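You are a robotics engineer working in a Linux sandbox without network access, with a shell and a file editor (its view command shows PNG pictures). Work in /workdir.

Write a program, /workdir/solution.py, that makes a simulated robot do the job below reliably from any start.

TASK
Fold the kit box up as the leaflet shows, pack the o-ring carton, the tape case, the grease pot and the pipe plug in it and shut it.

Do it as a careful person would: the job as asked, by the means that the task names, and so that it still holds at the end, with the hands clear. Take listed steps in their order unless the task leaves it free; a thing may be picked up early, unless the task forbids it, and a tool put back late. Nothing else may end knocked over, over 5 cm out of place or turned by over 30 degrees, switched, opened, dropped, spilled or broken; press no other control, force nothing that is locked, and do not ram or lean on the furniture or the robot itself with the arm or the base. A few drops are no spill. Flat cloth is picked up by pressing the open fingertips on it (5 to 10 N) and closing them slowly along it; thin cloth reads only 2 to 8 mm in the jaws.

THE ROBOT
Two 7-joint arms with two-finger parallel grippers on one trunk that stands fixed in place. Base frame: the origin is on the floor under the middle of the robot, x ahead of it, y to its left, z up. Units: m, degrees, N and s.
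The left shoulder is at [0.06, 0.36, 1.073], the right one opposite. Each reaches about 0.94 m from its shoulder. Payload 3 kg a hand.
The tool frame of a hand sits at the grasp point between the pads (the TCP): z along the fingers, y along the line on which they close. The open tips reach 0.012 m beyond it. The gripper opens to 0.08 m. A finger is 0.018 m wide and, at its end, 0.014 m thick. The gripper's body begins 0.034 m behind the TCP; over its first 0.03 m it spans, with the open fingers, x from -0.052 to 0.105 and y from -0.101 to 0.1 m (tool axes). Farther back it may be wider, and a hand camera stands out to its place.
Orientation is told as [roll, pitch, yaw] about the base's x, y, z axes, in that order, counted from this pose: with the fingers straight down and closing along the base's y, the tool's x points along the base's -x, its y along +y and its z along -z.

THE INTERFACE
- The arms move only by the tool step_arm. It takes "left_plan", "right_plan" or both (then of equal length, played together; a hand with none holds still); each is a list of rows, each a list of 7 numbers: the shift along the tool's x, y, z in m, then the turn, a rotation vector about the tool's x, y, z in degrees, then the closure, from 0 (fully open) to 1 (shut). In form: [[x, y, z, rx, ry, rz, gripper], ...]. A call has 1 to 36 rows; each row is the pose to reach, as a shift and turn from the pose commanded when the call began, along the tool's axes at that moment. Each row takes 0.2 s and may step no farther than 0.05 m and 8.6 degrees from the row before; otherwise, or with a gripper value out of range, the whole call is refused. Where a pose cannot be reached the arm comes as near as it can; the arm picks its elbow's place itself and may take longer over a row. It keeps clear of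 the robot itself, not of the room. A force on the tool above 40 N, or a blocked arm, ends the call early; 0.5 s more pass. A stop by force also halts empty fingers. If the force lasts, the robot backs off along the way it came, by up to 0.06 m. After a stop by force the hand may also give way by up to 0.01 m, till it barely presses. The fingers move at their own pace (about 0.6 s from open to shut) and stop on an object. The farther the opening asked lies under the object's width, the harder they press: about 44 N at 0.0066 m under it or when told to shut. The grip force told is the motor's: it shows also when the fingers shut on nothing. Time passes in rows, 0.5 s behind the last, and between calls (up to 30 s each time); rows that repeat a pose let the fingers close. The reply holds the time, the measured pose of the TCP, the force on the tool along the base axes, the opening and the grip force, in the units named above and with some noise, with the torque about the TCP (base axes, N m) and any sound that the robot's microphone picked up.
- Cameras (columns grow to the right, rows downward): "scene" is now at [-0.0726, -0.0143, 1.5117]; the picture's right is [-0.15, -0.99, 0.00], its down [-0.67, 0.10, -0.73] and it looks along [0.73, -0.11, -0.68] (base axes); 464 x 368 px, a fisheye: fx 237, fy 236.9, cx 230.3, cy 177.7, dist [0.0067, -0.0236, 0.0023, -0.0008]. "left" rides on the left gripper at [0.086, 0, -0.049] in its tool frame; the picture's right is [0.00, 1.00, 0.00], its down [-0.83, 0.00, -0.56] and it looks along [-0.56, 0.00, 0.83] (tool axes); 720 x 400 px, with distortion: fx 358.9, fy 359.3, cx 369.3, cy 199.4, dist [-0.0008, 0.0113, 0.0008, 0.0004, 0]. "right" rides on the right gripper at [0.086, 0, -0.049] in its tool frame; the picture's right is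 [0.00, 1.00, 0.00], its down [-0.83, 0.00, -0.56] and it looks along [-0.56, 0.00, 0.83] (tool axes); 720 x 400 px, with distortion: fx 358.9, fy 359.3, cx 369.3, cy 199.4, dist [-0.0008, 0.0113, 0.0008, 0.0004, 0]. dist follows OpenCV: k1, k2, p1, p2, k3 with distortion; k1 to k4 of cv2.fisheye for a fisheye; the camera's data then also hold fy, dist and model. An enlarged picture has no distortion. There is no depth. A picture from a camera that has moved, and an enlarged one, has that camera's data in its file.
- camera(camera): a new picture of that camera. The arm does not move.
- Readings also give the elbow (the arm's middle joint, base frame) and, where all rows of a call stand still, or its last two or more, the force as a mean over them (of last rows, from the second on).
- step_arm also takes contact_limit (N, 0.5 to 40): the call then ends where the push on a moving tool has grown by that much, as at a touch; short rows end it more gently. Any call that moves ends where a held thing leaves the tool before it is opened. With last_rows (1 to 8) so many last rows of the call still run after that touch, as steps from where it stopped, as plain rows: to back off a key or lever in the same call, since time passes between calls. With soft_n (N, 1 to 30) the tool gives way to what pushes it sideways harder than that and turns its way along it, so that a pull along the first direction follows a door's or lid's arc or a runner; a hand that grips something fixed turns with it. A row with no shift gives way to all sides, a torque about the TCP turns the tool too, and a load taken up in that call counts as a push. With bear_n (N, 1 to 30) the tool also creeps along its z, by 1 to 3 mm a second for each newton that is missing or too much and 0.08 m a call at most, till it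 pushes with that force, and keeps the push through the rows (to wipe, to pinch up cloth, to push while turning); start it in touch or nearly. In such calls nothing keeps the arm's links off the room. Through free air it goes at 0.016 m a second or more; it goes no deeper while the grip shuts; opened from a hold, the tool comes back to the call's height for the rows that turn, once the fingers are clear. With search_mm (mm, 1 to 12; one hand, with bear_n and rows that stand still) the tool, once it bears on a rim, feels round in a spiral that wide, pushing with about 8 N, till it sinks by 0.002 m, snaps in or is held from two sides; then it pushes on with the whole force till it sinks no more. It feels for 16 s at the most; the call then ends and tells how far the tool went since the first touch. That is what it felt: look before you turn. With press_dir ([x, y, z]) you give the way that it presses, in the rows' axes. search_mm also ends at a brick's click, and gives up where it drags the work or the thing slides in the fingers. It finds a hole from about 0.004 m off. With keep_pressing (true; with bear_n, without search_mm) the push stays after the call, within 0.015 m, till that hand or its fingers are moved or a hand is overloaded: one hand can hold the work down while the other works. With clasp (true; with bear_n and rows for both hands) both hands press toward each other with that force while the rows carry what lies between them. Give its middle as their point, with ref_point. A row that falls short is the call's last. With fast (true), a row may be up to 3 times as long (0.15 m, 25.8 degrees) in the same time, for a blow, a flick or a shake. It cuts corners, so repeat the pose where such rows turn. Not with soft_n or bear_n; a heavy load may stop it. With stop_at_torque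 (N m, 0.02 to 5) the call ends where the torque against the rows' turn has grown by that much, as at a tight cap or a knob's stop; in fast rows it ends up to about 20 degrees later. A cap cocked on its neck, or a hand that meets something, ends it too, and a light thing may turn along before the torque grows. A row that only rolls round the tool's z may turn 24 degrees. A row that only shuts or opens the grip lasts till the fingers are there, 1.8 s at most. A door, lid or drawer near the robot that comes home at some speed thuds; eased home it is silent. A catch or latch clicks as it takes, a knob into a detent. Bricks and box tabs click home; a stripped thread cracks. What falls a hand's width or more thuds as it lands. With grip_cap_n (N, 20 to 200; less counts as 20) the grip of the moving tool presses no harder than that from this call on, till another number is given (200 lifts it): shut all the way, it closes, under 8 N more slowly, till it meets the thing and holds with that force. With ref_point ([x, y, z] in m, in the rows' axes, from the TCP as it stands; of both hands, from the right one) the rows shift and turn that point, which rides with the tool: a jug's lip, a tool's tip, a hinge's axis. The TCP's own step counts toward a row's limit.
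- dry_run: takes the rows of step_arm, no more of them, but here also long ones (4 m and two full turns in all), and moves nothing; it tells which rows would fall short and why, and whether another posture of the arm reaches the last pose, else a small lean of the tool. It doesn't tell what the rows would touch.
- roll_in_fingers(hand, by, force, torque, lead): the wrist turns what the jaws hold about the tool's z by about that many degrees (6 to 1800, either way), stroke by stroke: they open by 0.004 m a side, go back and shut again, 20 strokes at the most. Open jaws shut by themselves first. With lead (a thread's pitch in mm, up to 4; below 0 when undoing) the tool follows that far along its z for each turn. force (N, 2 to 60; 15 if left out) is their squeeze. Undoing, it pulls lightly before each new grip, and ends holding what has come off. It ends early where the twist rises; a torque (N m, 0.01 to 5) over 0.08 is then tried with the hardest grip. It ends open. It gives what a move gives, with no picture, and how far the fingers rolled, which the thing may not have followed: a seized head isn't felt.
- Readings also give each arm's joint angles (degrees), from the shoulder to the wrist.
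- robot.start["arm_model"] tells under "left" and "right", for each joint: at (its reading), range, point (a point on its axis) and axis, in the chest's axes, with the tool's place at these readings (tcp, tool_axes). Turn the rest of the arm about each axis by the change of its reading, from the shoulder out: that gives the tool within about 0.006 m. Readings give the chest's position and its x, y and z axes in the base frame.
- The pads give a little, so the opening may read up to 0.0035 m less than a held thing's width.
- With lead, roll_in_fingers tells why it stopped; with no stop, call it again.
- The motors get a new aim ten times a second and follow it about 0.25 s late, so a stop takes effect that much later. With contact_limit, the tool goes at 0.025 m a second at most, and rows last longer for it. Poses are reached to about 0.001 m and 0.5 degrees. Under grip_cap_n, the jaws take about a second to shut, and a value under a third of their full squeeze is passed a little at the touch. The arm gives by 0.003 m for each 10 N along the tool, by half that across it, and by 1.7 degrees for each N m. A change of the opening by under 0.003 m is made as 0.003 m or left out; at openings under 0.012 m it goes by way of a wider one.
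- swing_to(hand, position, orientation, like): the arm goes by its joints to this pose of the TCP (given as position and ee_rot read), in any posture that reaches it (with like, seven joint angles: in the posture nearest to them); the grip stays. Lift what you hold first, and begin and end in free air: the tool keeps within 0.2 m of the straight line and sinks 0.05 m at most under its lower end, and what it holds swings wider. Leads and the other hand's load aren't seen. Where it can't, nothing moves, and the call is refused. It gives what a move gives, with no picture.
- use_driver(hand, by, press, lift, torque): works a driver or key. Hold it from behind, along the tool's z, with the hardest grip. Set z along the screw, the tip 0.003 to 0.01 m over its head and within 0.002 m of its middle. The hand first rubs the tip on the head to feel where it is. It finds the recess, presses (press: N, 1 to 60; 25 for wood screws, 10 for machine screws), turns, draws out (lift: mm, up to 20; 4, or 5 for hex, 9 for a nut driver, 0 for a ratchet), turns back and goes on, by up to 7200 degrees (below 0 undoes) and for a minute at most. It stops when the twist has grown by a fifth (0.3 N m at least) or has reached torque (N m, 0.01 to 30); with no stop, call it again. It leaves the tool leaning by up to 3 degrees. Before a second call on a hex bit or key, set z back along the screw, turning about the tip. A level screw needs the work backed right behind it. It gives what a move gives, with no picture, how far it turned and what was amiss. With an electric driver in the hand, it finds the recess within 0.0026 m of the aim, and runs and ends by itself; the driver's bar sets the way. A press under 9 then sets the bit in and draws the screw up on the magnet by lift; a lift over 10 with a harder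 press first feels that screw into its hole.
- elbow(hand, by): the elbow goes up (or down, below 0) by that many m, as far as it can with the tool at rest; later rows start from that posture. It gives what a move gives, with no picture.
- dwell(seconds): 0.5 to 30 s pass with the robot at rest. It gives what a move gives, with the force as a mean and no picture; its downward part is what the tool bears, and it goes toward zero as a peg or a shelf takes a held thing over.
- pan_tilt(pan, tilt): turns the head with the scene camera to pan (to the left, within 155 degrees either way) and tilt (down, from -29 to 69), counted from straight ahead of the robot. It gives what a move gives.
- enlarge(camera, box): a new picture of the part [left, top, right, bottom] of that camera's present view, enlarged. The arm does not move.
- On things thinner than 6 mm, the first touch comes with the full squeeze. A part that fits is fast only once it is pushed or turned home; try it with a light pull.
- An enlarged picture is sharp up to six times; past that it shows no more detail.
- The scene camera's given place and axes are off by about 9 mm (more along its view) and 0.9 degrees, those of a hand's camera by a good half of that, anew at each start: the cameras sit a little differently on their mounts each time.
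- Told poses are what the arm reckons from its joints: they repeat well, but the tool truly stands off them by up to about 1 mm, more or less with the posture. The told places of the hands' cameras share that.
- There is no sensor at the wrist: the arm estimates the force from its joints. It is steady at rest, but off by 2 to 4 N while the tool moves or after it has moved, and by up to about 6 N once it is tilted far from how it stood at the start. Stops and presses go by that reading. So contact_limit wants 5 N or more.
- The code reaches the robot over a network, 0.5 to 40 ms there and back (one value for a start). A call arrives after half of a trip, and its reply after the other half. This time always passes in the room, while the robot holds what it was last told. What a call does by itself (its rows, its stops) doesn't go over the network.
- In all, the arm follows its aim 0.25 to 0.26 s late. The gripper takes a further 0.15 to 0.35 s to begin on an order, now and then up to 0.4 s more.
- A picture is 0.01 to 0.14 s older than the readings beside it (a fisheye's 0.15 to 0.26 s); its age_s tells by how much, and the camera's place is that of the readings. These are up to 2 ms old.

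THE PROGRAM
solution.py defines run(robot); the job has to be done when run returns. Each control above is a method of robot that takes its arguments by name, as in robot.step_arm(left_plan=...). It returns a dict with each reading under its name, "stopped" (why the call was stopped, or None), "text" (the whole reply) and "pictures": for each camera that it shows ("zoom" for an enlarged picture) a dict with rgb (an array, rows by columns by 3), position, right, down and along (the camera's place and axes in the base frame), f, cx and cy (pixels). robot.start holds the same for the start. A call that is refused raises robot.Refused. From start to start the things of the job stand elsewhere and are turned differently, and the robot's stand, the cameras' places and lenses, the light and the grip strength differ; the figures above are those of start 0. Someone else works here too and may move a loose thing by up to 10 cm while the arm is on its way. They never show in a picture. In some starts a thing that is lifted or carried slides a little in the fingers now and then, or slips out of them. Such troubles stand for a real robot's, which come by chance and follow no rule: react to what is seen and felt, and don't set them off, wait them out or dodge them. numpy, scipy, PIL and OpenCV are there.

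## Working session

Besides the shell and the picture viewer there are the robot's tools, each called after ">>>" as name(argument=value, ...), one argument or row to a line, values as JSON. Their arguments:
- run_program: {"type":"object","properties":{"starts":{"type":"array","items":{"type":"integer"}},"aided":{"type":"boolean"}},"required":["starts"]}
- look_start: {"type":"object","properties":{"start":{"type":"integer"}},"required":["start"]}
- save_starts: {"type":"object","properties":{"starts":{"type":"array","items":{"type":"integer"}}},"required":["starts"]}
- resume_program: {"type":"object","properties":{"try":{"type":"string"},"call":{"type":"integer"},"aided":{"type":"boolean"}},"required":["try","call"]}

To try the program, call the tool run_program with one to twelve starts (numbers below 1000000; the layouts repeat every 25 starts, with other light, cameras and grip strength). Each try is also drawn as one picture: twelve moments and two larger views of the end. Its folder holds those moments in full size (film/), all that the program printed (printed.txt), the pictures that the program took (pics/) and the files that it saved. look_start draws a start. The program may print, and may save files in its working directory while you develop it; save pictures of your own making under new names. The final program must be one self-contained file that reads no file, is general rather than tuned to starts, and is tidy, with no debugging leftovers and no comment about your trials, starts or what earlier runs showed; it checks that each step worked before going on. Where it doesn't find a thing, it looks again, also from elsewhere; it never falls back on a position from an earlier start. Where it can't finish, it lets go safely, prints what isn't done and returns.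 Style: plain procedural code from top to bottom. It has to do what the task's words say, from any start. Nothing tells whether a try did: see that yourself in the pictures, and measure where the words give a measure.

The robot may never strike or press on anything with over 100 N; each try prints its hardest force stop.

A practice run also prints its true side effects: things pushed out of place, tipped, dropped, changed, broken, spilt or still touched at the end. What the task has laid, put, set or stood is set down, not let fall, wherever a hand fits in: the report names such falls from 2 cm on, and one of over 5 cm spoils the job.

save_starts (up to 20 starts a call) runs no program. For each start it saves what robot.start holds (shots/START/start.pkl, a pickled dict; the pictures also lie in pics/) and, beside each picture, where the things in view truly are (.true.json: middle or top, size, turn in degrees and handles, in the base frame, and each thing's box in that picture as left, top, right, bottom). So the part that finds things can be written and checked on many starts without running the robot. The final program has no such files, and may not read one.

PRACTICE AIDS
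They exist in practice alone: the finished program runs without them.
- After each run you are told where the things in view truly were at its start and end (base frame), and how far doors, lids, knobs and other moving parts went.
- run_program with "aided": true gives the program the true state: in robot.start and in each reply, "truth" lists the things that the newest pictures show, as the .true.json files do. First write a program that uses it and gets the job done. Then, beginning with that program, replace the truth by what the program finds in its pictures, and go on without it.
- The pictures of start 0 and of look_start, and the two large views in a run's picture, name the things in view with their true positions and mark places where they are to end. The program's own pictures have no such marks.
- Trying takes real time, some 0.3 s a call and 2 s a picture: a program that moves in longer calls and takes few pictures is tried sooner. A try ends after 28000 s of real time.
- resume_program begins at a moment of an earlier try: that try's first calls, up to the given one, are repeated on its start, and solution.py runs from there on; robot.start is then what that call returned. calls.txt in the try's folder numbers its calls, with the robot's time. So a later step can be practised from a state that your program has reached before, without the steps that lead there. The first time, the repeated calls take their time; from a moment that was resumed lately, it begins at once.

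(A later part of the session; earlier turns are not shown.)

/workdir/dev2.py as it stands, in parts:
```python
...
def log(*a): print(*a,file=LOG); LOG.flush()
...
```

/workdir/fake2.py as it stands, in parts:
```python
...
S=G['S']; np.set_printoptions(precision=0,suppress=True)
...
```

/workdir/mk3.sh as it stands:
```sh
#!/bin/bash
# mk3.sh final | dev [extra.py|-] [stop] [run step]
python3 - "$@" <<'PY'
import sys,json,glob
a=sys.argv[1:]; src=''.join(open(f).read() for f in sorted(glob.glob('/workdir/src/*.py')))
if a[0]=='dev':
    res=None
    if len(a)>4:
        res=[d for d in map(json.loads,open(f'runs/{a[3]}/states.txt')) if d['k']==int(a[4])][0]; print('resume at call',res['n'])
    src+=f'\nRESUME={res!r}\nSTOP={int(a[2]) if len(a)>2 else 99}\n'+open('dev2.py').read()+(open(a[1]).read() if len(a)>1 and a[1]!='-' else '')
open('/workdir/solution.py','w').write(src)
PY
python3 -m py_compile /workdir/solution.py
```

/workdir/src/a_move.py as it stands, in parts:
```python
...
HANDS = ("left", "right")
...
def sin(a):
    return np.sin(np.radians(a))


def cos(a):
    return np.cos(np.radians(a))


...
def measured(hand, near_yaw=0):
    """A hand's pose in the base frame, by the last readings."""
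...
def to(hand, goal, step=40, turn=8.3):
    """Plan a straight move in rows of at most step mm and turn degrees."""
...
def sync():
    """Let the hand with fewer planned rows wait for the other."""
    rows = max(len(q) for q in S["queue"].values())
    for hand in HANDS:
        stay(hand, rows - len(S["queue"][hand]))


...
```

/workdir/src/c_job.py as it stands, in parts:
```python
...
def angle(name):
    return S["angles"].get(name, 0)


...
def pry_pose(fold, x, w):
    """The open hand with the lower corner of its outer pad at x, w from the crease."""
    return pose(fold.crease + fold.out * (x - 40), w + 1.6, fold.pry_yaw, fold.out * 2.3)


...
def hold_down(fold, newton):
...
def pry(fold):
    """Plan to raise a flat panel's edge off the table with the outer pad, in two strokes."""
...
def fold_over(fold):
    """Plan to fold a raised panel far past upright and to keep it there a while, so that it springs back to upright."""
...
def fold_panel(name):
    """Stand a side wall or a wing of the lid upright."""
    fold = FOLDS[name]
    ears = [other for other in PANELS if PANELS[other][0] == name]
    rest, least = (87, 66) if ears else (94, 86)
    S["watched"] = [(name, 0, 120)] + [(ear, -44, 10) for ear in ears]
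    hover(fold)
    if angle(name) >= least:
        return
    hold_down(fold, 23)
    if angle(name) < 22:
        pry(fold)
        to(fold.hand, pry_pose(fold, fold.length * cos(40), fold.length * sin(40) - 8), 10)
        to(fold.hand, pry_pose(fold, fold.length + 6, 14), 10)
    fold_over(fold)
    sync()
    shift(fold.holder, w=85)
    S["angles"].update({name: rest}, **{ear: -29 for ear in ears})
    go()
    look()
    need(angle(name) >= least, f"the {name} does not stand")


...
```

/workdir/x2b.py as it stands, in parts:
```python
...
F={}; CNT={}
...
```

```bash
cd /workdir && sed -E 's/ q\[[^]]*\]//g' runs/064_start385/log.txt | sed -n '/== 9 /,/== 12 /p' | cut -c1-190 | head -75
```

```text
== 9 @75 fold up the lid's flap
#76 t=222 L[-273 40 85] F[-1 1 3] g80.1 R[-147 -54 85] F[3 1 1] g79.9 |  box[-0.5 0.8 0.4]
   look@78 moved [-0.1 0.4 -0.2] sup 0.65 flap=0(1.1) err [0.1 -0.6 -0.6] home 8
#79 t=226 R[-147 -54 3.7] F[3 -1 17] g79.9 |  box[0.3 1.0 0.6]
#80 t=233 L[-249 41 31] F[-12 3 8] g80.1 R[-144 -52 3.6] F[9 -2 25] g79.9 | flap=48 box[5.2 -1.1 -1.4]
#81 t=234 L[-249 40 31] F[-12 3 8] g80.1 R[-144 -52 3.6] F[9 -2 25] g79.9 |  box[5.2 -1.1 -1.4]
   look@82 moved [4.3 -4.4 -1.3] sup 0.56 flap=50(0.4) err [-3.0 -1.7 0.1] home 8
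FAULT (9, 'fold_flap', 1) 0.3 None
#83 t=237 L[-212 40 27.9] F[-4 1 3] g80.1 R[-147 -51 3.7] F[9 -2 26] g79.6 | flap=124 box[0.8 3.4 -0.1]
TROUBLE 83 injected
#84 t=240 L[-212 40 100] F[-1 2 2] g80.1 R[-150 -54 100] F[1 2 0] g79.9 | flap=65 box[25.0 -6.2 -2.1]
#85 t=245 L[-200 0.4 210] F[-0 2 1] g80.1 R[70 -0.2 209] F[1 2 2] g79.9 |  box[25.0 -6.2 -2.1]
   look@90 moved [25.2 -6.2 -2.1] sup 0.85 flap=66(1.4) err [0.1 -0.1 0.0] home 31
#91 t=256 L[-233 -9.6 100] F[-1 1 1] g80.1 R[45 7.6 210] F[1 1 0] g79.9 |  box[-25.6 0.1 2.0]
   look@93 moved [0.6 -2.9 -0.8] sup 0.80 flap=68(1.4) err [-0.6 -0.1 -0.2] home 7
#94 t=261 L[-274 39 85] F[0 1 1] g80.1 R[-147 -54 85] F[1 2 -1] g79.9 |  box[0.4 0.5 0.2]
   look@96 moved [-1.0 0.4 0.2] sup 0.62 flap=68(1.0) err [-1.0 0.9 0.0] home 6
== 10 @96 fold up the back wall
#97 t=265 L[-275 39 87] F[-1 1 -0] g44.0 R[46 -87 85] F[-1 2 1] g35.6 |  box[1.4 0.1 -0.0]
   look@99 moved [1.3 -1.1 -0.2] sup 0.61 BW=0(0.5) lid=0(0.5) err [-0.9 -0.8 -0.2] home 8
#100 t=270 L[-266 38 24.0] F[8 0 6] g2.2 R[42 -86 25.6] F[-5 3 3] g2.9 | flap=83 box[5.0 0.6 0.2]
#101 t=275 L[-140 40 211] F[-1 3 4] g2.2 R[-13.4 -87 25.6] F[3 0 3] g2.6 | flap=36 LBE=88 LS=90 lid=13 box[-49 -0.5 -0.8]
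#102 t=283 L[-240 -111 44] F[-0 0 2] g80.1 R[46 -87 25.8] F[2 1 1] g2.6 | BW=30 flap=65 LBE=86 lid=-0 box[10.6 -0.7 0.2]
#103 t=291 L[-201 -111 82] F[-1 1 1] g80.1 R[46 -87 25.8] F[1 1 2] g2.6 | BW=44 box[10.6 -0.7 0.2]
#104 t=295 L[-223 -111 81] F[-1 0 0] g80.1 R[71 0.2 120] F[3 1 2] g79.6 |  box[9.9 -0.0 0.2]
   look@106 moved [10.0 -0.6 -0.5] sup 0.65 BW=36(0.1) lid=0(0.1) err [-0.4 -0.4 -0.7] home 16
== 11 @106 pack the o-ring carton
#107 t=298 R[245 -56 191] F[1 1 0] g79.6 | BW=37 box[-0.0 0.6 0.7]
   thing@108 o-ring carton 0.97 [235 59] 138 r0 err [1.0 0.7] z15 tilt0
   thing@108 tape case 0.00 
   thing@108 grease pot 0.95 [243 -25.6] 0 r0 err [0.4 -0.4] z15 tilt0
   thing@108 pipe plug 0.96 [335 -18.1] 0 r0 err [0.7 -0.8] z15 tilt0
   grip [824 -209 11.0 138 -0.0 0.0 60] (38, 56) lean 0 stretch 695 hind 0
#109 t=299 R[236 57 85] F[-0 2 2] g59.6 |  box[-0.0 0.6 0.7]
   thing@110 o-ring carton 0.97 [234 57] 138 r0 err [-1.1 0.5] z15 tilt0
   grip [822 -209 11.0 138 -0.0 0.0 60] (38, 56) lean 0 stretch 693 hind 0
#111 t=301 R[235 56 35] F[2 1 2] g59.6 |  box[-0.0 0.6 0.7]
#112 t=303 R[235 57 11.0] F[2 1 1] g59.6 |  box[-0.0 0.6 0.7]
#113 t=306 R[235 57 11.1] F[2 1 1] g36.7 |  box[-0.0 0.6 0.7]
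#114 t=308 R[129 26.0 70] F[1 1 -1] g36.7 |  box[-0.0 0.6 0.7]
   look@116 moved [0.1 0.1 -0.1] sup 0.50 err [-0.3 -0.4 -0.8] home 16
#117 t=311 R[23.6 26.7 20.3] F[3 0 1] g36.7 |  box[-0.1 0.5 0.8]
#118 t=313 R[23.9 26.7 10.1] F[1 -1 8] g36.7 |  box[-0.1 0.5 0.8]
#119 t=315 R[23.6 26.4 90] F[2 1 0] g45.8 |  box[-0.1 0.5 0.8]
#120 t=316 R[20.7 -0.7 151] F[0 0 0] g79.6 |  box[-0.1 0.5 0.8]
   thing@121 o-ring carton 0.95 [24.1 26.4] 132 r0 err [-0.5 -0.9] z14 tilt0
== 12 @121 pack the tape case
```

```bash
cd /workdir && sed -E 's/ q\[[^]]*\]//g' runs/064_start381/log.txt | sed -n '/== 2 /,/== 5 /p' | cut -c1-190; echo; sed -E 's/ q\[[^]]*\]//g' runs/064_start385/log.txt | sed -n '/== 15 /,$p' | cut -c1-190 | head -30
```

```text
== 2 @11 slide it into reach
#12 t=20 L[-225 -7.7 100] F[-0 0 -4] g79.9 R[15.2 -31 100] F[-0 -2 -1] g79.9 |  box[-21.2 -18.4 -3.0]
   look@14 moved [-1.0 3.1 1.1] sup 0.78 err [0.3 -0.4 -0.5] home 9
== 3 @14 fold up the right side wall
#15 t=23 L[-25.6 100 85] F[1 2 -3] g79.9 R[26.0 -42 85] F[1 -3 0] g60.1 |  box[-0.5 0.1 0.5]
   look@17 moved [-1.7 1.1 0.2] sup 0.70 RS=0(1.3) RFE=0(1.0) RBE=-2(0.3) err [-0.1 1.5 -0.2] home 11
#18 t=27 R[26.2 -42 4.6] F[-2 -8 17] g60.1 |  box[1.1 -1.0 0.2]
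#19 t=34 L[-26.0 71 38] F[-0 8 -0] g79.9 R[26.3 -42 4.5] F[-2 -10 24] g60.1 | RS=60 box[1.1 -1.0 0.2]
#20 t=42 L[-26.1 72 26.6] F[0 5 2] g0.0 R[26.5 -42 4.5] F[-2 -9 23] g60.1 | RS=132 box[1.9 -0.3 0.2]
#21 t=49 L[-25.8 115 85] F[-0 2 -2] g0.0 R[26.1 -42 84] F[1 -3 -0] g60.1 | RBE=-28 RFE=-30 RS=86 box[1.9 -0.3 0.2]
   look@23 moved [0.9 -0.6 0.1] sup 0.62 RS=82(1.2) RFE=-32(0.3) RBE=-30(0.2) err [-0.9 0.5 -0.2] home 10
== 4 @23 fold up the left side wall
#24 t=54 L[-38 78 85] F[-0 1 -2] g60.5 R[45 -133 85] F[-0 -0 1] g79.9 |  box[1.0 0.3 0.2]
#25 t=56 L[-25.6 40 85] F[0 1 -2] g60.5 R[32 -101 85] F[0 -3 1] g79.9 |  box[1.0 0.3 0.2]
   look@27 moved [1.2 -0.8 -0.3] sup 0.66 LS=0(1.2) LFE=0(0.9) LBE=0(1.3) err [-0.5 -0.9 -0.5] home 9
#28 t=59 L[-25.6 40 6.1] F[-4 -1 14] g60.5 |  box[-0.2 1.0 0.5]
#29 t=67 L[-24.0 44 5.8] F[-2 4 18] g60.5 R[32 -72 37] F[1 -11 6] g79.9 | LS=51 box[1.3 5.2 1.5]
#30 t=75 L[-23.8 44 5.8] F[-2 3 18] g60.5 R[32 -70 24.4] F[1 -2 1] g0.0 | LS=23 box[2.0 4.5 1.5]
#31 t=82 L[-26.5 40 84] F[1 0 -3] g60.5 R[32 -116 85] F[-0 -2 2] g0.0 |  box[1.2 3.8 0.5]
   look@33 moved [0.6 4.4 0.6] sup 0.80 LS=22(1.3) LFE=0(1.2) LBE=0(1.1) err [-0.1 0.8 0.2] home 15
TROUBLE 33 the left side does not stand
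#34 t=85 L[-26.3 36 100] F[0 1 -2] g74.2 R[30 -121 99] F[-0 -1 1] g14.0 |  box[0.6 -0.6 -0.2]
#35 t=89 L[-200 0.3 210] F[1 3 -2] g79.9 R[70 -0.1 210] F[2 -2 0] g79.9 |  box[0.6 -0.6 -0.2]
   look@39 moved [0.8 -0.3 0.0] sup 0.75 LS=36(1.4) LFE=-8(0.9) LBE=-6(1.4) err [0.3 0.0 0.2] home 15
#40 t=95 L[-26.6 41 85] F[0 1 -1] g60.1 R[32 -100 85] F[-1 -3 -0] g79.9 |  box[-0.2 -0.2 -0.2]
   look@42 moved [0.0 0.5 0.2] sup 0.64 LS=22(1.1) LFE=0(0.7) LBE=2(1.3) err [0.7 0.4 0.4] home 16
#43 t=99 L[-25.2 40 6.0] F[-3 -1 14] g59.8 |  box[-0.2 -0.7 -0.4]
#44 t=106 L[-24.4 41 6.3] F[-2 1 2] g60.1 R[33 -67 27.0] F[1 -1 5] g0.0 | LS=134 box[2.1 4.1 0.6]
   STOP stopped in row 32 (left hand): the force on the tool passed its limit at 40 N (the readings are from after the stop); the commanded pose is now the measured one
TROUBLE 44 a move ended early
#45 t=109 L[-24.2 42 99] F[-0 1 -3] g74.2 R[33 -68 98] F[-1 -4 -0] g14.0 | LS=72 box[-9.3 36 5.6]
#46 t=113 L[-200 -0.4 209] F[-1 2 -1] g79.9 R[70 -1.0 207] F[1 -2 2] g79.6 |  box[-9.3 36 5.6]
   look@50 moved [-8.8 14.7 0.1] sup 0.12 LS=106(0.0) LFE=-12(-0.3) LBE=-4(-0.2) err [-13.9 -15.8 -5.5] home 31
   look@50 moved [-9.1 36 5.5] sup 0.78 LS=72(1.3) LFE=0(0.8) LBE=0(0.8) err [0.2 -0.2 -0.1] home 64
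#51 t=123 L[-196 -21.0 99] F[2 1 -3] g79.9 R[75 -44 207] F[1 -3 1] g79.6 |  box[3.3 -31 -3.9]
   look@53 moved [0.4 10.6 3.0] sup 0.85 LS=74(0.7) LFE=0(0.3) LBE=-2(0.7) err [-0.1 0.2 -0.2] home 24
#54 t=128 L[-200 -1.3 100] F[0 1 -3] g79.9 R[73 -7.6 207] F[-1 -3 0] g79.6 |  box[0.1 -2.9 -0.8]
   look@56 moved [0.2 10.4 2.6] sup 0.82 LS=72(0.7) LFE=2(0.3) LBE=-2(0.7) err [0.0 -0.4 -0.1] home 19
#57 t=134 L[-200 -1.2 99] F[1 1 -4] g79.9 R[72 -3.3 207] F[1 -1 -0] g79.6 |  box[-0.4 -2.6 0.1]
   look@59 moved [-0.2 8.5 2.3] sup 0.72 LS=74(0.7) LFE=0(0.3) LBE=-2(0.7) err [0.3 0.2 -0.4] home 16
#60 t=139 L[-199 -0.2 99] F[0 -0 -4] g79.9 R[73 -0.7 207] F[1 -3 2] g79.6 |  box[-0.1 -0.4 0.4]
   look@62 moved [-0.0 7.6 2.1] sup 0.79 LS=72(0.7) LFE=0(0.3) LBE=-2(0.6) err [-0.4 -0.7 -0.7] home 14
#63 t=144 L[-200 -0.4 99] F[-1 1 -3] g79.9 R[73 0.8 207] F[0 -2 2] g79.6 |  box[0.4 -2.8 -0.3]
   look@65 moved [0.7 5.6 1.5] sup 0.82 LS=72(0.7) LFE=2(0.3) LBE=-2(0.7) err [0.5 0.3 -0.3] home 10
#66 t=148 L[-25.4 40 85] F[1 2 -3] g60.1 R[31 -101 83] F[2 -2 1] g79.6 |  box[-0.2 -0.6 0.3]
   look@68 moved [0.4 -0.6 -0.2] sup 0.73 LS=74(1.1) LFE=0(0.6) LBE=0(0.6) err [0.4 -0.4 -0.5] home 9
== 5 @68 fold in the ears

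== 15 @164 shut the lid
#165 t=381 R[70 -0.5 120] F[1 -0 2] g80.1 |  box[0.1 -0.7 -0.3]
   look@166 moved [-0.0 -0.9 -0.1] sup 0.84 err [-0.2 -0.0 0.2] home 16
#167 t=388 L[-6.9 -111 80] F[-7 1 5] g80.1 R[90 -111 39] F[3 1 2] g80.1 | BW=39 flap=81 lid=12 box[212 -1.7 0.8]
#168 t=394 L[-2.4 -111 65] F[-4 2 2] g80.1 R[77 9.6 57] F[3 2 2] g80.1 | flap=70 lid=4 box[234 0.4 1.8]
#169 t=401 L[-0.3 -112 43] F[-1 0 1] g80.1 R[113 8.9 65] F[-1 1 3] g80.1 | BW=37 flap=67 lid=0 box[249 5.1 3.8]
#170 t=405 L[-170 -1.4 131] F[1 3 1] g80.1 R[131 -0.4 100] F[1 2 1] g80.1 | flap=65 box[249 5.1 3.8]
   look@172 moved [-0.2 -1.4 -0.3] sup 0.02 BW=46(-0.1) lid=30(-0.0) err [-175 177 -4.1] home 17
   look@172 moved [71 -17.8 26.7] sup 0.12 BW=92(-0.1) lid=100(-0.0) err [-138 114 22.9] home 175
TROUBLE 172 the box does not have the shape it should
#173 t=409 L[-170 -1.3 131] F[1 3 1] g80.1 R[131 -0.4 100] F[1 2 1] g80.1 |  box[249 5.1 3.8]
#174 t=411 L[-200 -0.2 210] F[-1 -0 2] g80.1 R[71 -0.7 210] F[1 -0 2] g80.1 |  box[249 5.1 3.8]
   look@178 moved [2.9 0.7 5.8] sup 0.04 BW=100(-0.0) lid=100(0.0) err [-172 176 2.0] home 29
   look@178 moved [38 -11.3 10.2] sup 0.07 BW=90(-0.1) lid=98(0.0) err [-156 142 6.4] home 78
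TROUBLE 178 the box is not seen where it was
#179 t=417 L[-200 -0.1 210] F[-1 -0 1] g80.1 R[71 -0.5 210] F[1 -1 2] g80.1 |  box[249 5.1 3.8]
#180 t=418 L[-200 -0.1 210] F[-0 -0 0] g80.1 R[71 -0.5 210] F[1 -0 1] g80.1 |  box[249 5.1 3.8]
   look@184 moved [2.0 0.2 5.2] sup 0.04 BW=94(-0.0) lid=100(-0.0) err [-173 177 1.4] home 26
   look@184 moved [38 -10.2 10.8] sup 0.06 BW=90(-0.1) lid=98(0.0) err [-155 143 7.0] home 80
TROUBLE 184 the box is not seen where it was
#185 t=424 L[-200 -0.1 210] F[-0 -0 0] g80.1 R[71 -0.5 210] F[1 -1 2] g80.1 |  box[249 5.1 3.8]
#186 t=425 L[-200 -0.1 210] F[-1 -0 0] g80.1 R[71 -0.5 210] F[1 -1 2] g80.1 |  box[249 5.1 3.8]
   look@190 moved [2.7 1.0 5.5] sup 0.04 BW=100(-0.0) lid=100(0.0) err [-172 177 1.7] home 27
   look@190 moved [46 -7.8 3.0] sup 0.06 BW=96(-0.0) lid=96(0.0) err [-148 139 -0.8] home 62
TROUBLE 190 the box is not seen where it was
#191 t=430 L[-200 -0.1 210] F[-0 -0 0] g80.1 R[71 -0.5 210] F[1 -1 2] g80.1 |  box[249 5.1 3.8]
real 850
```

```bash
cd /workdir && for d in runs/05[679]* runs/06*; do echo "$(basename $d) $(sed -n '/== 2 /,/== 11 /p' $d/log.txt | grep -E '^TROUBLE|^FAULT' | cut -c1-60 | tr '\n' ';' | cut -c1-230)"; done | awk 'NF>1'
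```

```text
056_start11 TROUBLE 67 the right wing does not stand;
057_start31 TROUBLE 20 a move ended early;TROUBLE 30 a move ended early;
057_start38 TROUBLE 34 the left side does not stand;
059_start100 FAULT (3, 'fold_panel', 0) 0.22 None;TROUBLE 22 injected;TROUBLE 46 the left side does not stand;TROUBLE 55 a move ended early;TROUBLE 64 a move ended early;TROUBLE 73 a move ended early;
059_start101 FAULT (4, 'fold_panel', 0) 0.55 None;TROUBLE 33 injected;TROUBLE 95 the flap did not come off the table;
059_start102 FAULT (5, 'fold_ears', 0) 0.4 None;TROUBLE 41 injected;
059_start103 FAULT (6, 'raise_front_wall', 1) 0.3 left;TROUBLE 55 injected;
059_start104 FAULT (6, 'raise_front_wall', 1) 0.95 None;TROUBLE 49 injected;
059_start105 FAULT (6, 'roll_front_wall', 0) 0.45 None;TROUBLE 55 injected;TROUBLE 71 a move ended early;TROUBLE 87 a move ended early;TROUBLE 104 a move ended early;
059_start106 FAULT (6, 'fold_front_wall', 0) 0.72 right;TROUBLE 56 injected;FAULT (7, 'fold_panel', 0) 0.6 None;TROUBLE 68 injected;
059_start107 FAULT (9, 'fold_flap', 1) 0.4 None;TROUBLE 86 injected;
059_start108 FAULT (10, 'lift_lid', 1) 0.35 left;TROUBLE 93 injected;
059_start109 FAULT push [20. 60. 15.];TROUBLE 41 the box is out of place;FAULT (10, 'lift_lid', 1) 0.9 left;TROUBLE 121 injected;
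059_start112 FAULT push [-30.  50. -12.];TROUBLE 77 the box is out of place;FAULT (10, 'fold_back_wall', 0) 0.62 None;TROUBLE 111 injected;TROUBLE 116 the box is not seen where it was;TROUBLE 121 the box is not seen where it was;
059_start114 FAULT push [40. 50. 15.];TROUBLE 25 the box is out of place;FAULT (6, 'seat_tabs', 0) 0.2 None;TROUBLE 75 injected;TROUBLE 114 the box is out of place;
063_start305 TROUBLE 58 a move ended early;
063_start309 TROUBLE 57 a move ended early;
063_start316 FAULT (6, 'roll_front_wall', 0) 0.45 None;TROUBLE 55 injected;TROUBLE 62 a move ended early;
063_start354 FAULT (4, 'fold_panel', 0) 0.3 None;TROUBLE 29 injected;
064_start381 TROUBLE 33 the left side does not stand;TROUBLE 44 a move ended early;TROUBLE 82 the box is out of place;TROUBLE 114 a move ended early;TROUBLE 121 a move ended early;TROUBLE 128 a move ended early;
064_start382 TROUBLE 83 a move ended early;
064_start383 FAULT (10, 'fold_back_wall', 0) 0.5 None;TROUBLE 95 injected;
064_start384 FAULT (5, 'fold_ears', 0) 0.45 None;TROUBLE 41 injected;
064_start385 FAULT (9, 'fold_flap', 1) 0.3 None;TROUBLE 83 injected;
```

```bash
cd /workdir && cat > t11.py <<'E'
import glob,re,sys
k=int(sys.argv[1]); H=sys.argv[2]; O='R' if H=='L' else 'L'
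for d in sorted(glob.glob('runs/05[679]*')+glob.glob('runs/06*')+glob.glob('runs/07*')):
    if len(sys.argv)>3 and not any(d[5:].startswith(a) for a in sys.argv[3:]): continue
    try: t=open(d+'/log.txt').read()
    except: continue
    if f'== {k} @' not in t: continue
    t=t.split(f'== {k} @')[1].split('\n== ')[0]
    L=t.split('\n'); out=[]; on=False
    for l in L:
        if l.startswith('FAULT'): out.append('FAULT'); break
        if l.startswith('TROUBLE'): out.append('TROUBLE'); break
        m=re.search(H+r'\[(\S+) (\S+) (\S+)\] F\[(\S+) (\S+) (\S+)\]',l)
        if m and float(m[3])<15: 
            o=re.search(O+r'\[(\S+) (\S+) (\S+)\] F\[(\S+) (\S+) (\S+)\]',l)
            a=l.split('|')[1]; b=re.search(r'box\[(.*?)\]',a); 
            out.append(f"w{m[3]} F({m[4]},{m[5]},{m[6]})"+(f" o({o[5]},{o[6]})" if o else '')+' '+re.sub(r'box.*','',a).strip()+(f' [{b[1]}]' if b and o else ''))
    print(d[6:].replace('_start','_'),' | '.join(out)[:200])
E
python3 t11.py 4 L
```

```text
56_0 w6.3 F(-6,-4,20)  | w6.1 F(-2,3,19) o(-10,5) LS=50 [1.5 5.6 0.3] | w6.1 F(-1,3,19) o(-5,4) LS=131 [1.5 5.6 0.3]
56_11 w5.7 F(-8,-3,17)  | w5.6 F(-3,1,20) o(-8,4) LS=54 [1.6 3.8 0.5] | w5.6 F(-2,0,20) o(-2,4) LS=132 [1.6 3.8 0.5]
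56_17 w6.2 F(-4,-2,19)  | w6.0 F(-1,4,19) o(-9,4) LS=55 [1.9 3.9 0.2] | w6.0 F(-1,4,20) o(-2,6) LS=133 [1.9 3.9 0.2]
56_22 w5.7 F(-4,-0,16)  | w5.4 F(-4,6,19) o(-9,5) LS=54 [1.4 3.9 0.1] | w5.4 F(-2,5,19) o(-4,3) LS=134 [2.1 3.2 0.1]
57_26 w6.0 F(-4,-4,15)  | w5.9 F(-3,1,19) o(-8,5) LS=54 [2.2 3.5 0.5] | w5.9 F(-3,0,19) o(-4,2) LS=133 [2.2 3.5 0.5]
57_27 w5.9 F(-4,-1,16)  | w5.6 F(-3,3,21) o(-9,4) LS=55 [3.1 4.5 0.3] | w5.6 F(-2,3,20) o(-2,3) LS=133 [3.1 4.5 0.3]
57_29 w5.7 F(-4,-2,14)  | w5.7 F(-1,4,18) o(-9,5) LS=53 [1.6 4.0 0.6] | w5.7 F(-1,3,19) o(-4,4) LS=133 [1.6 4.0 0.6]
57_33 w6.0 F(-4,-3,18)  | w5.8 F(-1,4,20) o(-8,4) LS=55 [0.4 4.2 0.1] | w5.8 F(-1,4,20) o(-3,3) LS=132 [0.4 4.2 0.1]
57_35 w6.1 F(-4,-1,16)  | w6.1 F(-2,3,20) o(-11,5) LS=54 [3.0 4.0 0.3] | w6.1 F(-2,3,20) o(-4,4) LS=131 [3.7 4.7 0.3]
57_38 w5.9 F(-4,-1,15)  | w5.9 F(-3,3,19) o(1,-0)  [2.1 4.8 0.5] | w5.9 F(-3,2,19) o(-1,-1)  [2.8 4.1 0.5] | TROUBLE
57_43 w6.2 F(-7,-1,18)  | w6.3 F(-3,4,17) o(-10,4) LS=55 [0.9 4.9 0.8] | w6.3 F(-2,4,18) o(-3,2) LS=132 [1.6 4.2 0.8]
57_45 w5.8 F(-6,-2,18)  | w5.7 F(-2,3,20) o(-7,5) LS=55 [3.2 4.3 0.7] | w5.7 F(-2,2,20) o(-5,3) LS=134 [3.2 4.3 0.7]
57_48 w6.4 F(-3,-2,15)  | w6.3 F(-4,4,21) o(-11,5) LS=52 [0.6 4.7 0.4] | w6.3 F(-3,4,21) o(-3,4) LS=132 [0.6 4.7 0.4]
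59_100 w5.8 F(-5,-2,19)  | w6.1 F(-0,3,20) o(-0,-0)  [3.9 4.6 0.2] | w6.1 F(0,3,19) o(1,-0)  [3.9 4.6 0.2] | TROUBLE
59_101 w6.2 F(-7,-1,17)  | FAULT
59_102 w5.7 F(-4,-2,17)  | w5.9 F(-2,3,20) o(-10,3) LS=55 [2.1 4.4 -0.1] | w5.9 F(-1,3,20) o(-3,4) LS=132 [2.1 4.4 -0.1]
59_103 w6.2 F(-4,-2,18)  | w6.2 F(-4,4,20) o(-9,3) LS=56 [2.1 3.8 0.8] | w6.2 F(-2,3,20) o(-4,4) LS=133 [2.1 3.8 0.8]
59_104 w5.9 F(-6,-3,17)  | w5.8 F(-2,2,20) o(-9,8) LS=54 [2.5 5.0 0.2] | w5.8 F(-2,2,21) o(1,2) LS=131 [2.5 5.0 0.2]
59_105 w6.1 F(-6,-2,17)  | w6.0 F(-5,4,22) o(-9,5) LS=54 [2.0 4.1 0.2] | w6.0 F(-5,3,22) o(-5,2) LS=134 [2.0 4.1 0.2]
59_106 w5.7 F(-1,1,14)  | w5.7 F(-0,4,21) o(-8,2) LS=54 [4.0 3.6 0.2] | w5.7 F(-0,4,21) o(-3,3) LS=133 [4.0 3.6 0.2]
59_107 w6.1 F(-6,-2,14)  | w5.8 F(-5,3,23) o(-11,4) LS=54 [2.6 4.5 0.3] | w5.8 F(-4,2,24) o(-3,3) LS=133 [3.3 3.8 0.3]
59_108 w6.2 F(-4,-3,14)  | w6.1 F(-4,3,20) o(-7,2) LS=54 [2.1 4.4 0.5] | w6.1 F(-4,3,20) o(-4,3) LS=132 [2.1 4.4 0.5]
59_109 w5.5 F(-2,0,16)  | w5.6 F(-0,3,17) o(-10,4) LS=53 [2.4 4.3 1.3] | w5.6 F(0,2,17) o(-4,3) LS=132 [2.4 4.3 1.3] | FAULT
59_112 w6.1 F(-6,-1,16)  | w6.0 F(-4,5,18) o(-8,4) LS=53 [0.3 4.5 0.4] | w6.0 F(-3,4,18) o(-3,-0) LS=132 [0.3 4.5 0.4]
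59_114 w6.0 F(-5,-2,16)  | w6.0 F(-4,3,20) o(-8,6) LS=56 [1.2 3.7 -0.0] | w6.0 F(-3,3,20) o(-4,4) LS=132 [1.2 3.7 -0.0]
63_305 w6.1 F(-3,-1,16)  | w5.9 F(-3,3,20) o(-11,9) LS=52 [2.8 4.7 -0.2] | w6.0 F(-2,2,21) o(-4,3) LS=132 [2.8 4.7 -0.2]
63_309 w5.1 F(-5,-4,15)  | w5.1 F(-3,4,18) o(-10,6) LS=51 [3.4 5.2 -0.4] | w5.1 F(-3,3,19) o(-1,3) LS=131 [4.1 4.5 0.6]
63_316 w5.8 F(-6,-1,16)  | w5.8 F(-3,6,20) o(-11,2) LS=52 [2.1 5.2 0.3] | w5.8 F(-3,5,20) o(-3,3) LS=130 [2.1 5.2 0.3]
63_320 w5.9 F(-4,-3,18)  | w5.9 F(-1,3,20) o(-8,5) LS=52 [-1.1 5.2 1.5] | w5.9 F(-0,2,20) o(-5,5) LS=131 [-0.4 4.4 1.5]
63_323 w6.1 F(-5,-1,14)  | w6.1 F(-0,7,22) o(-13,6) LS=50 [1.8 5.0 1.0] | w6.1 F(-0,6,22) o(-3,2) LS=131 [2.6 4.3 1.0]
63_325 w6.6 F(-7,-2,19)  | w6.5 F(-2,3,17) o(-10,4) LS=50 [0.8 5.1 0.1] | w6.5 F(-2,2,17) o(-5,2) LS=132 [1.5 4.4 0.1]
63_331 w6.1 F(-3,1,16)  | w6.0 F(-2,9,18) o(-9,4) LS=52 [1.2 5.1 0.5] | w6.0 F(-2,8,19) o(-3,2) LS=132 [1.9 4.4 0.5]
63_339 w7.1 F(-3,-1,19)  | w7.0 F(-1,5,19) o(-10,4) LS=52 [2.6 5.6 1.1] | w7.0 F(-1,4,19) o(-5,3) LS=131 [2.6 5.6 1.1]
63_345 w5.9 F(-5,-2,15)  | w5.7 F(-2,4,19) o(-9,4) LS=54 [2.1 4.6 0.6] | w5.7 F(-1,3,19) o(-5,3) LS=133 [2.1 4.6 0.6]
63_349 w6.1 F(-7,-2,17)  | w6.1 F(-3,4,21) o(-10,7) LS=53 [0.3 4.4 0.9] | w6.1 F(-3,4,21) o(-3,4) LS=131 [0.3 4.4 0.9]
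63_354 w6.0 F(-4,-1,14)  | FAULT
63_359 w5.6 F(-4,-1,15)  | w5.7 F(-3,5,18) o(-8,4) LS=52 [0.8 5.4 1.1] | w5.7 F(-2,5,18) o(-4,5) LS=131 [0.8 5.4 1.1]
64_381 w6.1 F(-4,-1,14)  | w5.8 F(-2,4,18) o(-11,6) LS=51 [1.3 5.2 1.5] | w5.8 F(-2,3,18) o(-2,1) LS=23 [2.0 4.5 1.5] | TROUBLE
64_382 w5.8 F(-7,0,14)  | w5.7 F(-5,5,21) o(-9,4) LS=52 [2.2 4.7 0.1] | w5.7 F(-4,5,21) o(-3,2) LS=132 [2.2 4.7 0.1]
64_383 w5.9 F(-5,-4,14)  | w5.9 F(-1,2,19) o(-10,3) LS=52 [1.8 4.4 1.2] | w5.9 F(-1,2,20) o(-5,4) LS=130 [1.8 4.4 1.2]
64_384 w5.9 F(-4,-3,18)  | w5.9 F(-2,2,19) o(-9,6) LS=52 [1.0 5.6 0.9] | w5.9 F(-2,2,19) o(-2,4) LS=131 [1.8 4.9 0.9]
64_385 w6.2 F(-7,0,18)  | w5.9 F(-4,6,20) o(-10,6) LS=51 [0.9 4.9 0.4] | w5.9 F(-2,5,21) o(-2,3) LS=131 [0.9 4.9 0.4]
64_387 w5.3 F(-5,0,15)  | w5.4 F(-4,4,18) o(-7,3) LS=53 [3.4 5.0 0.5] | w5.4 F(-2,4,17) o(-2,3) LS=132 [3.4 5.0 0.5]
```

```bash
cd /workdir && cat > t11.py <<'E'
import glob,re,sys,numpy as np
k=int(sys.argv[1]); H=sys.argv[2]; O='R' if H=='L' else 'L'
rows=[]
for d in sorted(glob.glob('runs/05[679]*')+glob.glob('runs/06*')+glob.glob('runs/07*')):
    if len(sys.argv)>3 and not any(d[5:].startswith(a) for a in sys.argv[3:]): continue
    try: t=open(d+'/log.txt').read()
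    except: continue
    if f'== {k} @' not in t or 'box[' not in t: continue
    t=t.split(f'== {k} @')[1].split('\n== ')[0]
    R=[]; bad=''
    for l in t.split('\n'):
        if l.startswith(('FAULT','TROUBLE')): bad=l; break
        m=re.search(H+r'\[(\S+) (\S+) (\S+)\] F\[(\S+) (\S+) (\S+)\]',l)
        if m and float(m[3])<15:
            a=l.split('|')[1]; b=re.search(r'box\[(.*?)\]',a); an=re.findall(r'=(-?\d+)',a)
            R.append([*map(float,m.groups()),*map(float,b[1].split()),max([float(x) for x in an] or [np.nan])])
    if bad: print(d[5:],bad,np.array(R)[1:,[0,1,5,6,7,8,9]].tolist() if len(R)>1 else '')
    if len(R)>=2 and not bad.startswith('FAULT'):
        R=np.array(R); rows.append([*(R[1,:2]-R[0,:2]),*(R[1,6:9]-R[0,6:9]),*R[1,6:9],R[0,5],R[1,5],R[1,9],R[-1,9]])
rows=np.array(rows); np.set_printoptions(precision=1,suppress=True,linewidth=200)
print(len(rows),'holder du dv | box du dv da | box off u v a | F0 F1 | pry angle, over angle')
for f in (np.nanmin,np.nanmean,np.nanmax): print(f(rows,0))
E
python3 t11.py 3 R; python3 t11.py 4 L; python3 t11.py 7 R; python3 t11.py 8 L; python3 t11.py 9 R; sed -E 's/ q\[[^]]*\]//g' runs/064_start382/log.txt | grep -B4 -A12 "TROUBLE 83" | cut -c1-170;  sed -E 's/ q\[[^]]*\]//g' runs/057_start31/log.txt | grep -B4 -A1 "TROUBLE [23]0" | cut -c1-170
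```

```text
057_start31 TROUBLE 20 a move ended early [[27.9, -44.0, -0.0, 0.5, -17.2, -0.2, nan]]
059_start100 FAULT (3, 'fold_panel', 0) 0.22 None 
059_start114 TROUBLE 25 the box is out of place 
42 holder du dv | box du dv da | box off u v a | F0 F1 | pry angle, over angle
[ -0.3  -3.   -0.7 -17.    0.   -2.4 -17.2  -0.2  14.   -0.   57.  128. ]
[  0.1  -0.2  -0.3  -0.9   0.4   0.1  -1.1   0.5  17.4  22.6  59.  131.2]
[  2.    1.    0.7   0.7   1.    2.1   0.9   1.1  23.   25.   62.  134. ]
057_start38 TROUBLE 34 the left side does not stand [[-23.0, 44.0, 19.0, 2.1, 4.8, 0.5, nan], [-22.8, 43.0, 19.0, 2.8, 4.1, 0.5, nan]]
059_start100 TROUBLE 46 the left side does not stand [[-23.5, 43.0, 20.0, 3.9, 4.6, 0.2, nan], [-23.4, 43.0, 19.0, 3.9, 4.6, 0.2, nan]]
059_start101 FAULT (4, 'fold_panel', 0) 0.55 None 
059_start109 FAULT push [20. 60. 15.] [[-23.3, 43.0, 17.0, 2.4, 4.3, 1.3, 53.0], [-23.2, 43.0, 17.0, 2.4, 4.3, 1.3, 132.0]]
063_start354 FAULT (4, 'fold_panel', 0) 0.3 None 
064_start381 TROUBLE 33 the left side does not stand [[-24.0, 44.0, 18.0, 1.3, 5.2, 1.5, 51.0], [-23.8, 44.0, 18.0, 2.0, 4.5, 1.5, 23.0]]
40 holder du dv | box du dv da | box off u v a | F0 F1 | pry angle, over angle
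[ 0.8  3.   0.1  2.8  0.  -1.1  3.5 -0.4 14.  17.  50.  23. ]
[  1.4   3.8   1.5   4.2   0.4   1.8   4.6   0.5  16.3  19.6  53.1 129.1]
[  2.    5.    2.2   5.6   1.    4.    5.6   1.5  20.   23.   56.  134. ]
056_start11 TROUBLE 67 the right wing does not stand [[-174.0, -50.0, 23.0, -0.1, 1.5, 1.4, 58.0], [-175.0, -50.0, 22.0, -0.1, 1.5, 1.4, 133.0]]
059_start106 FAULT (7, 'fold_panel', 0) 0.6 None 
059_start112 FAULT push [-30.  50. -12.] [[-175.0, -50.0, 24.0, -0.8, -0.1, 0.3, 57.0], [-175.0, -50.0, 24.0, -0.8, -0.1, 0.3, 135.0]]
059_start114 TROUBLE 114 the box is out of place 
37 holder du dv | box du dv da | box off u v a | F0 F1 | pry angle, over angle
[ -1.   -1.   -1.5   0.    0.   -1.8  -0.3  -0.1  15.   22.   56.  133. ]
[ -0.1  -0.4  -0.6   1.1   0.6   0.1   1.2   0.6  18.3  23.6  59.1 136.6]
[  0.    0.    0.1   2.1   1.    2.3   2.6   1.4  26.   26.   62.  139. ]
059_start112 TROUBLE 77 the box is out of place 
39 holder du dv | box du dv da | box off u v a | F0 F1 | pry angle, over angle
[  0.    2.    0.6   3.5   0.   -0.9   1.5  -0.7  17.   18.   48.  130. ]
[  1.2   3.4   1.4   4.9   0.4   1.7   4.6   0.3  20.6  20.4  52.1 132.2]
[  2.    5.    2.3   6.4   1.    4.1   7.7   1.1  25.   23.   56.  135. ]
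059_start101 TROUBLE 95 the flap did not come off the table [[-145.0, -53.0, 24.0, 5.3, -2.7, -1.6, 5.0], [-145.0, -53.0, 24.0, 4.6, -2.0, -1.6, nan]]
059_start107 FAULT (9, 'fold_flap', 1) 0.4 None [[-145.0, -53.0, 26.0, 4.7, -2.2, -1.2, 50.0], [-145.0, -53.0, 26.0, 4.7, -2.2, -1.2, nan]]
064_start382 TROUBLE 83 a move ended early [[-148.0, -54.0, 3.0, 0.2, -1.9, -0.5, nan]]
064_start385 FAULT (9, 'fold_flap', 1) 0.3 None [[-144.0, -52.0, 25.0, 5.2, -1.1, -1.4, 48.0], [-144.0, -52.0, 25.0, 5.2, -1.1, -1.4, nan]]
38 holder du dv | box du dv da | box off u v a | F0 F1 | pry angle, over angle
[ 0.   0.   0.  -2.8 -2.   0.2 -6.8 -1.7 14.   3.   5.   nan]
[ 3.3  1.2  4.3 -1.6 -1.   4.7 -2.1 -1.  17.6 23.9 48.   nan]
[ 4.   2.   5.7  0.   0.   6.   0.4 -0.4 23.  28.  52.   nan]
   look@81 moved [0.9 0.7 -0.1] sup 0.55 flap=2(1.3) err [1.2 1.5 0.5] home 10
#82 t=232 R[-148 -54 3.8] F[-0 -5 21] g79.5 |  box[0.2 -1.9 -0.5]
#83 t=234 L[-271 39 2.2] F[-1 -0 -2] g80.1 R[-148 -54 4.1] F[1 -0 3] g79.8 |  box[0.2 -1.9 -0.5]
   STOP stopped in row 9 (left hand): the force on the tool passed its limit at 40 N (the readings are from after the stop); the commanded pose is now the measured one
TROUBLE 83 a move ended early
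#84 t=237 L[-271 40 99] F[1 0 -2] g80.1 R[-148 -54 99] F[1 -0 0] g79.8 |  box[0.2 -1.9 -0.5]
#85 t=242 L[-200 0.5 210] F[-1 0 -2] g80.1 R[71 -0.4 209] F[-0 0 -1] g79.8 |  box[0.2 -1.9 -0.5]
   look@89 moved [-0.5 -3.2 -0.4] sup 0.78 flap=0(0.7) err [-1.4 -0.4 0.1] home 6
#90 t=248 L[-274 40 84] F[-2 -2 -2] g80.1 R[-148 -54 84] F[1 -1 -0] g79.8 |  box[0.7 1.3 -0.1]
   look@92 moved [-0.1 2.2 0.4] sup 0.60 flap=0(1.2) err [0.0 1.2 0.5] home 9
#93 t=252 R[-148 -53 3.6] F[-1 -5 22] g79.5 |  box[0.8 -0.9 -0.5]
#94 t=259 L[-249 40 30] F[-13 1 6] g80.1 R[-144 -52 3.4] F[7 -4 25] g79.5 | flap=45 box[5.8 -3.1 -1.5]
#95 t=260 L[-249 40 31] F[-13 1 6] g80.1 R[-144 -52 3.4] F[7 -4 25] g79.5 |  box[5.8 -3.1 -1.5]
   look@96 moved [4.8 -5.0 -1.8] sup 0.50 flap=48(0.4) err [-2.1 -0.7 -0.3] home 9
#97 t=266 L[-241 40 85] F[-0 1 -2] g80.1 R[-151 -54 84] F[0 -0 -0] g79.8 | flap=79 box[0.2 1.3 0.3]
   look@99 moved [-1.0 2.2 0.4] sup 0.66 flap=78(1.0) err [-0.2 1.5 0.2] home 9
== 10 @99 fold up the back wall
   look@18 moved [0.2 0.2 0.0] sup 0.75 RS=0(1.3) RFE=0(1.2) RBE=0(0.7) err [-0.2 0.6 0.2] home 4
#19 t=28 R[25.9 -41 4.1] F[-4 -5 16] g59.9 |  box[0.6 -0.2 -0.2]
#20 t=36 L[-27.0 83 37] F[-1 -0 0] g79.9 R[27.9 -44 4.7] F[-2 1 -0] g59.9 |  box[0.5 -17.2 -0.2]
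   STOP stopped in row 36 (right hand): the force on the tool passed its limit at 40 N (the readings are from after the stop); the commanded pose is now the measured on
TROUBLE 20 a move ended early
#21 t=39 L[-27.3 85 101] F[-1 -0 -0] g79.9 R[27.1 -45 100] F[-1 1 -0] g74.0 |  box[-2.3 -17.2 -0.2]
--
   look@28 moved [0.3 0.4 0.1] sup 0.73 RS=0(1.3) RFE=0(1.2) RBE=-2(0.7) err [-0.2 -0.2 0.2] home 16
#29 t=52 R[25.5 -42 1.5] F[-1 -4 13] g59.9 |  box[0.8 -0.4 -0.2]
#30 t=60 L[-26.6 84 37] F[-0 1 1] g79.9 R[26.4 -44 1.6] F[-0 -1 -0] g59.9 |  box[1.4 -8.2 1.8]
   STOP stopped in row 36 (right hand): the force on the tool passed its limit at 40 N (the readings are from after the stop); the commanded pose is now the measured on
TROUBLE 30 a move ended early
#31 t=63 L[-26.5 84 100] F[1 2 1] g79.9 R[26.3 -45 99] F[-1 -0 -1] g74.0 |  box[0.7 -7.5 1.8]/workdir/t11.py:22: RuntimeWarning: All-NaN slice encountered
  for f in (np.nanmin,np.nanmean,np.nanmax): print(f(rows,0))
/workdir/t11.py:22: RuntimeWarning: Mean of empty slice
  for f in (np.nanmin,np.nanmean,np.nanmax): print(f(rows,0))
```

```bash
cd /workdir && python3 - <<'E'
c=open('src/c_job.py').read()
c=c.replace('''    hold_down(fold, 23)
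    if angle(name) < 22:
        pry(fold)
        to(fold.hand, pry_pose(fold, fold.length * cos(40), fold.length * sin(40) - 8), 10)
        to(fold.hand, pry_pose(fold, fold.length + 6, 14), 10)
    fold_over(fold)''','''    hold_down(fold, 23)
    if angle(name) < 22:
        held_at = measured(fold.holder)[:2]
        pry(fold)
        to(fold.hand, pry_pose(fold, fold.length * cos(40), fold.length * sin(40) - 8), 10)
        to(fold.hand, pry_pose(fold, fold.length + 6, 14), 10)
        go()
        # The card creeps along with the holding hand while the other one pushes at it.
        S["frame"] = S["frame"] + (*measured(fold.holder)[:2] - held_at, 0)
    fold_over(fold)''')
open('src/c_job.py','w').write(c)
E
cat > x3.py <<'E'

# ---- practice only: short calls, to see the forces on the way
import sys
_go5=go
def go(**o):
    f=sys._getframe(1).f_code.co_name
    if f in SPLIT:
        hands=[h for h in HANDS if S['queue'][h]]; sync(); Q=S['queue']; n=SPLIT[f]
        for i in range(0,len(Q['left']),n):
            S['queue']={h:q[i:i+n] for h,q in Q.items()}; _go5(**o)
    else: _go5(**o)
SPLIT={'fold_panel':3}
E
sed -i 's/lambda \*a: *0/lambda *a,**k: 0/' fake2.py; grep -n "look" fake2.py | head; ./mk3.sh dev x3.py 4 064_start381 4
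```

```text
36:G.update(look=lambda *a,**k: 0,photo=lambda h:None,judge=lambda p,f:(f,1,S['angles']),spot=spot)
resume at call 23
```

>>> resume_program(
  try="064_start381",
  call=23,
  aided=true,
)

```text
start 381: the program ran to its end; ended at 97 s after 42 calls; force stops 0; side effects: none; picture: runs/065_start381/film.png
truly, at the start (base frame, m): kit box middle [0.605, -0.089, 0.761], turned 50.0 degrees; o-ring carton middle [0.85, -0.279, 0.775], turned -43.0 degrees; kit box inside top [0.604, -0.087, 0.763], turned 50.0 degrees; tape case middle [0.917, -0.344, 0.774], turned -43.0 degrees; grease pot middle [0.793, -0.341, 0.775], turned -43.0 degrees; pipe plug middle [0.861, -0.404, 0.775], turned -28.0 degrees; clear check valve middle [0.724, 0.158, 0.791], turned 21.0 degrees; outlet union nut middle [0.746, 0.101, 0.791], turned 21.0 degrees; outlet tailpiece middle [0.753, 0.084, 0.791], turned -159.0 degrees; inlet union nut middle [0.702, 0.215, 0.791], turned -159.0 degrees; inlet tailpiece middle [0.695, 0.232, 0.791], turned 21.0 degrees; kit box right back ear middle [0.599, 0.06, 0.761], turned to -0.0 degrees (shut 90.0, open 0.0); kit box left side middle [0.534, -0.174, 0.761], turned to -0.0 degrees (shut 90.0, open 0.0); kit box right side middle [0.676, -0.003, 0.761], turned to -0.0 degrees (shut 90.0, open 0.0); kit box left front ear middle [0.613, -0.239, 0.761], turned to 0.0 degrees (shut 90.0, open 0.0); kit box right lid wing middle [0.516, 0.116, 0.761], turned to 0.0 degrees (shut 90.0, open 0.0)
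truly, at the end (base frame, m): kit box middle [0.581, -0.087, 0.762], turned 48.0 degrees; o-ring carton middle [0.85, -0.279, 0.775], turned -43.0 degrees; kit box inside top [0.58, -0.086, 0.763], turned 48.0 degrees; kit box left side middle [0.523, -0.15, 0.786], turned to 90.9 degrees (shut 90.0, open 0.0); kit box right side middle [0.641, -0.022, 0.786], turned to 85.5 degrees (shut 90.0, open 0.0); kit box left front ear middle [0.586, -0.228, 0.786], turned to -29.5 degrees (shut 90.0, open 0.0); kit box right back ear middle [0.578, 0.053, 0.784], turned to -28.3 degrees (shut 90.0, open 0.0); kit box back wall middle [0.507, -0.019, 0.762], turned to 0.0 degrees (shut 90.0, open 0.0); kit box left back ear middle [0.442, -0.097, 0.786], turned to -33.7 degrees (shut 90.0, open 0.0); kit box right front ear middle [0.723, -0.077, 0.784], turned to -30.4 degrees (shut 90.0, open 0.0); kit box front wall middle [0.656, -0.155, 0.762], turned to 0.0 degrees (shut 90.0, open 0.0); kit box wall top middle [0.676, -0.173, 0.762], turned to -0.0 degrees (shut 90.0, open 0.0); kit box inner wall middle [0.696, -0.192, 0.762], turned to -0.0 degrees (shut 90.0, open 0.0); kit box lid middle [0.436, 0.046, 0.762], turned to -0.0 degrees (shut 90.0, open 0.0); kit box right lid wing middle [0.502, 0.122, 0.762], turned to 0.0 degrees (shut 90.0, open 0.0); outlet union nut middle [0.746, 0.101, 0.791], turned 21.0 degrees
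truly, parts that move: kit box right back ear turns from 90 (shut) to 0 (open) degrees: -0 at the start, -28.3 to -0 on the way, -28.3 at the end; kit box left side turns from 90 (shut) to 0 (open) degrees: -0 at the start, -0 to 156 on the way, 90.9 at the end; kit box right side turns from 90 (shut) to 0 (open) degrees: -0 at the start, -0 to 131.5 on the way, 85.5 at the end; kit box left front ear turns from 90 (shut) to 0 (open) degrees: 0 at the start, -55.9 to 0 on the way, -29.5 at the end; kit box right lid wing turns from 90 (shut) to 0 (open) degrees: 0 at the start, 0 to 0 on the way, 0 at the end; kit box lid turns from 90 (shut) to 0 (open) degrees: -0 at the start, -0 to -0 on the way, -0 at the end; kit box front wall turns from 90 (shut) to 0 (open) degrees: 0 at the start, 0 to 0 on the way, 0 at the end; kit box wall top turns from 90 (shut) to 0 (open) degrees: 0 at the start, 0 to 0 on the way, -0 at the end
The box is folded, packed and shut.
```

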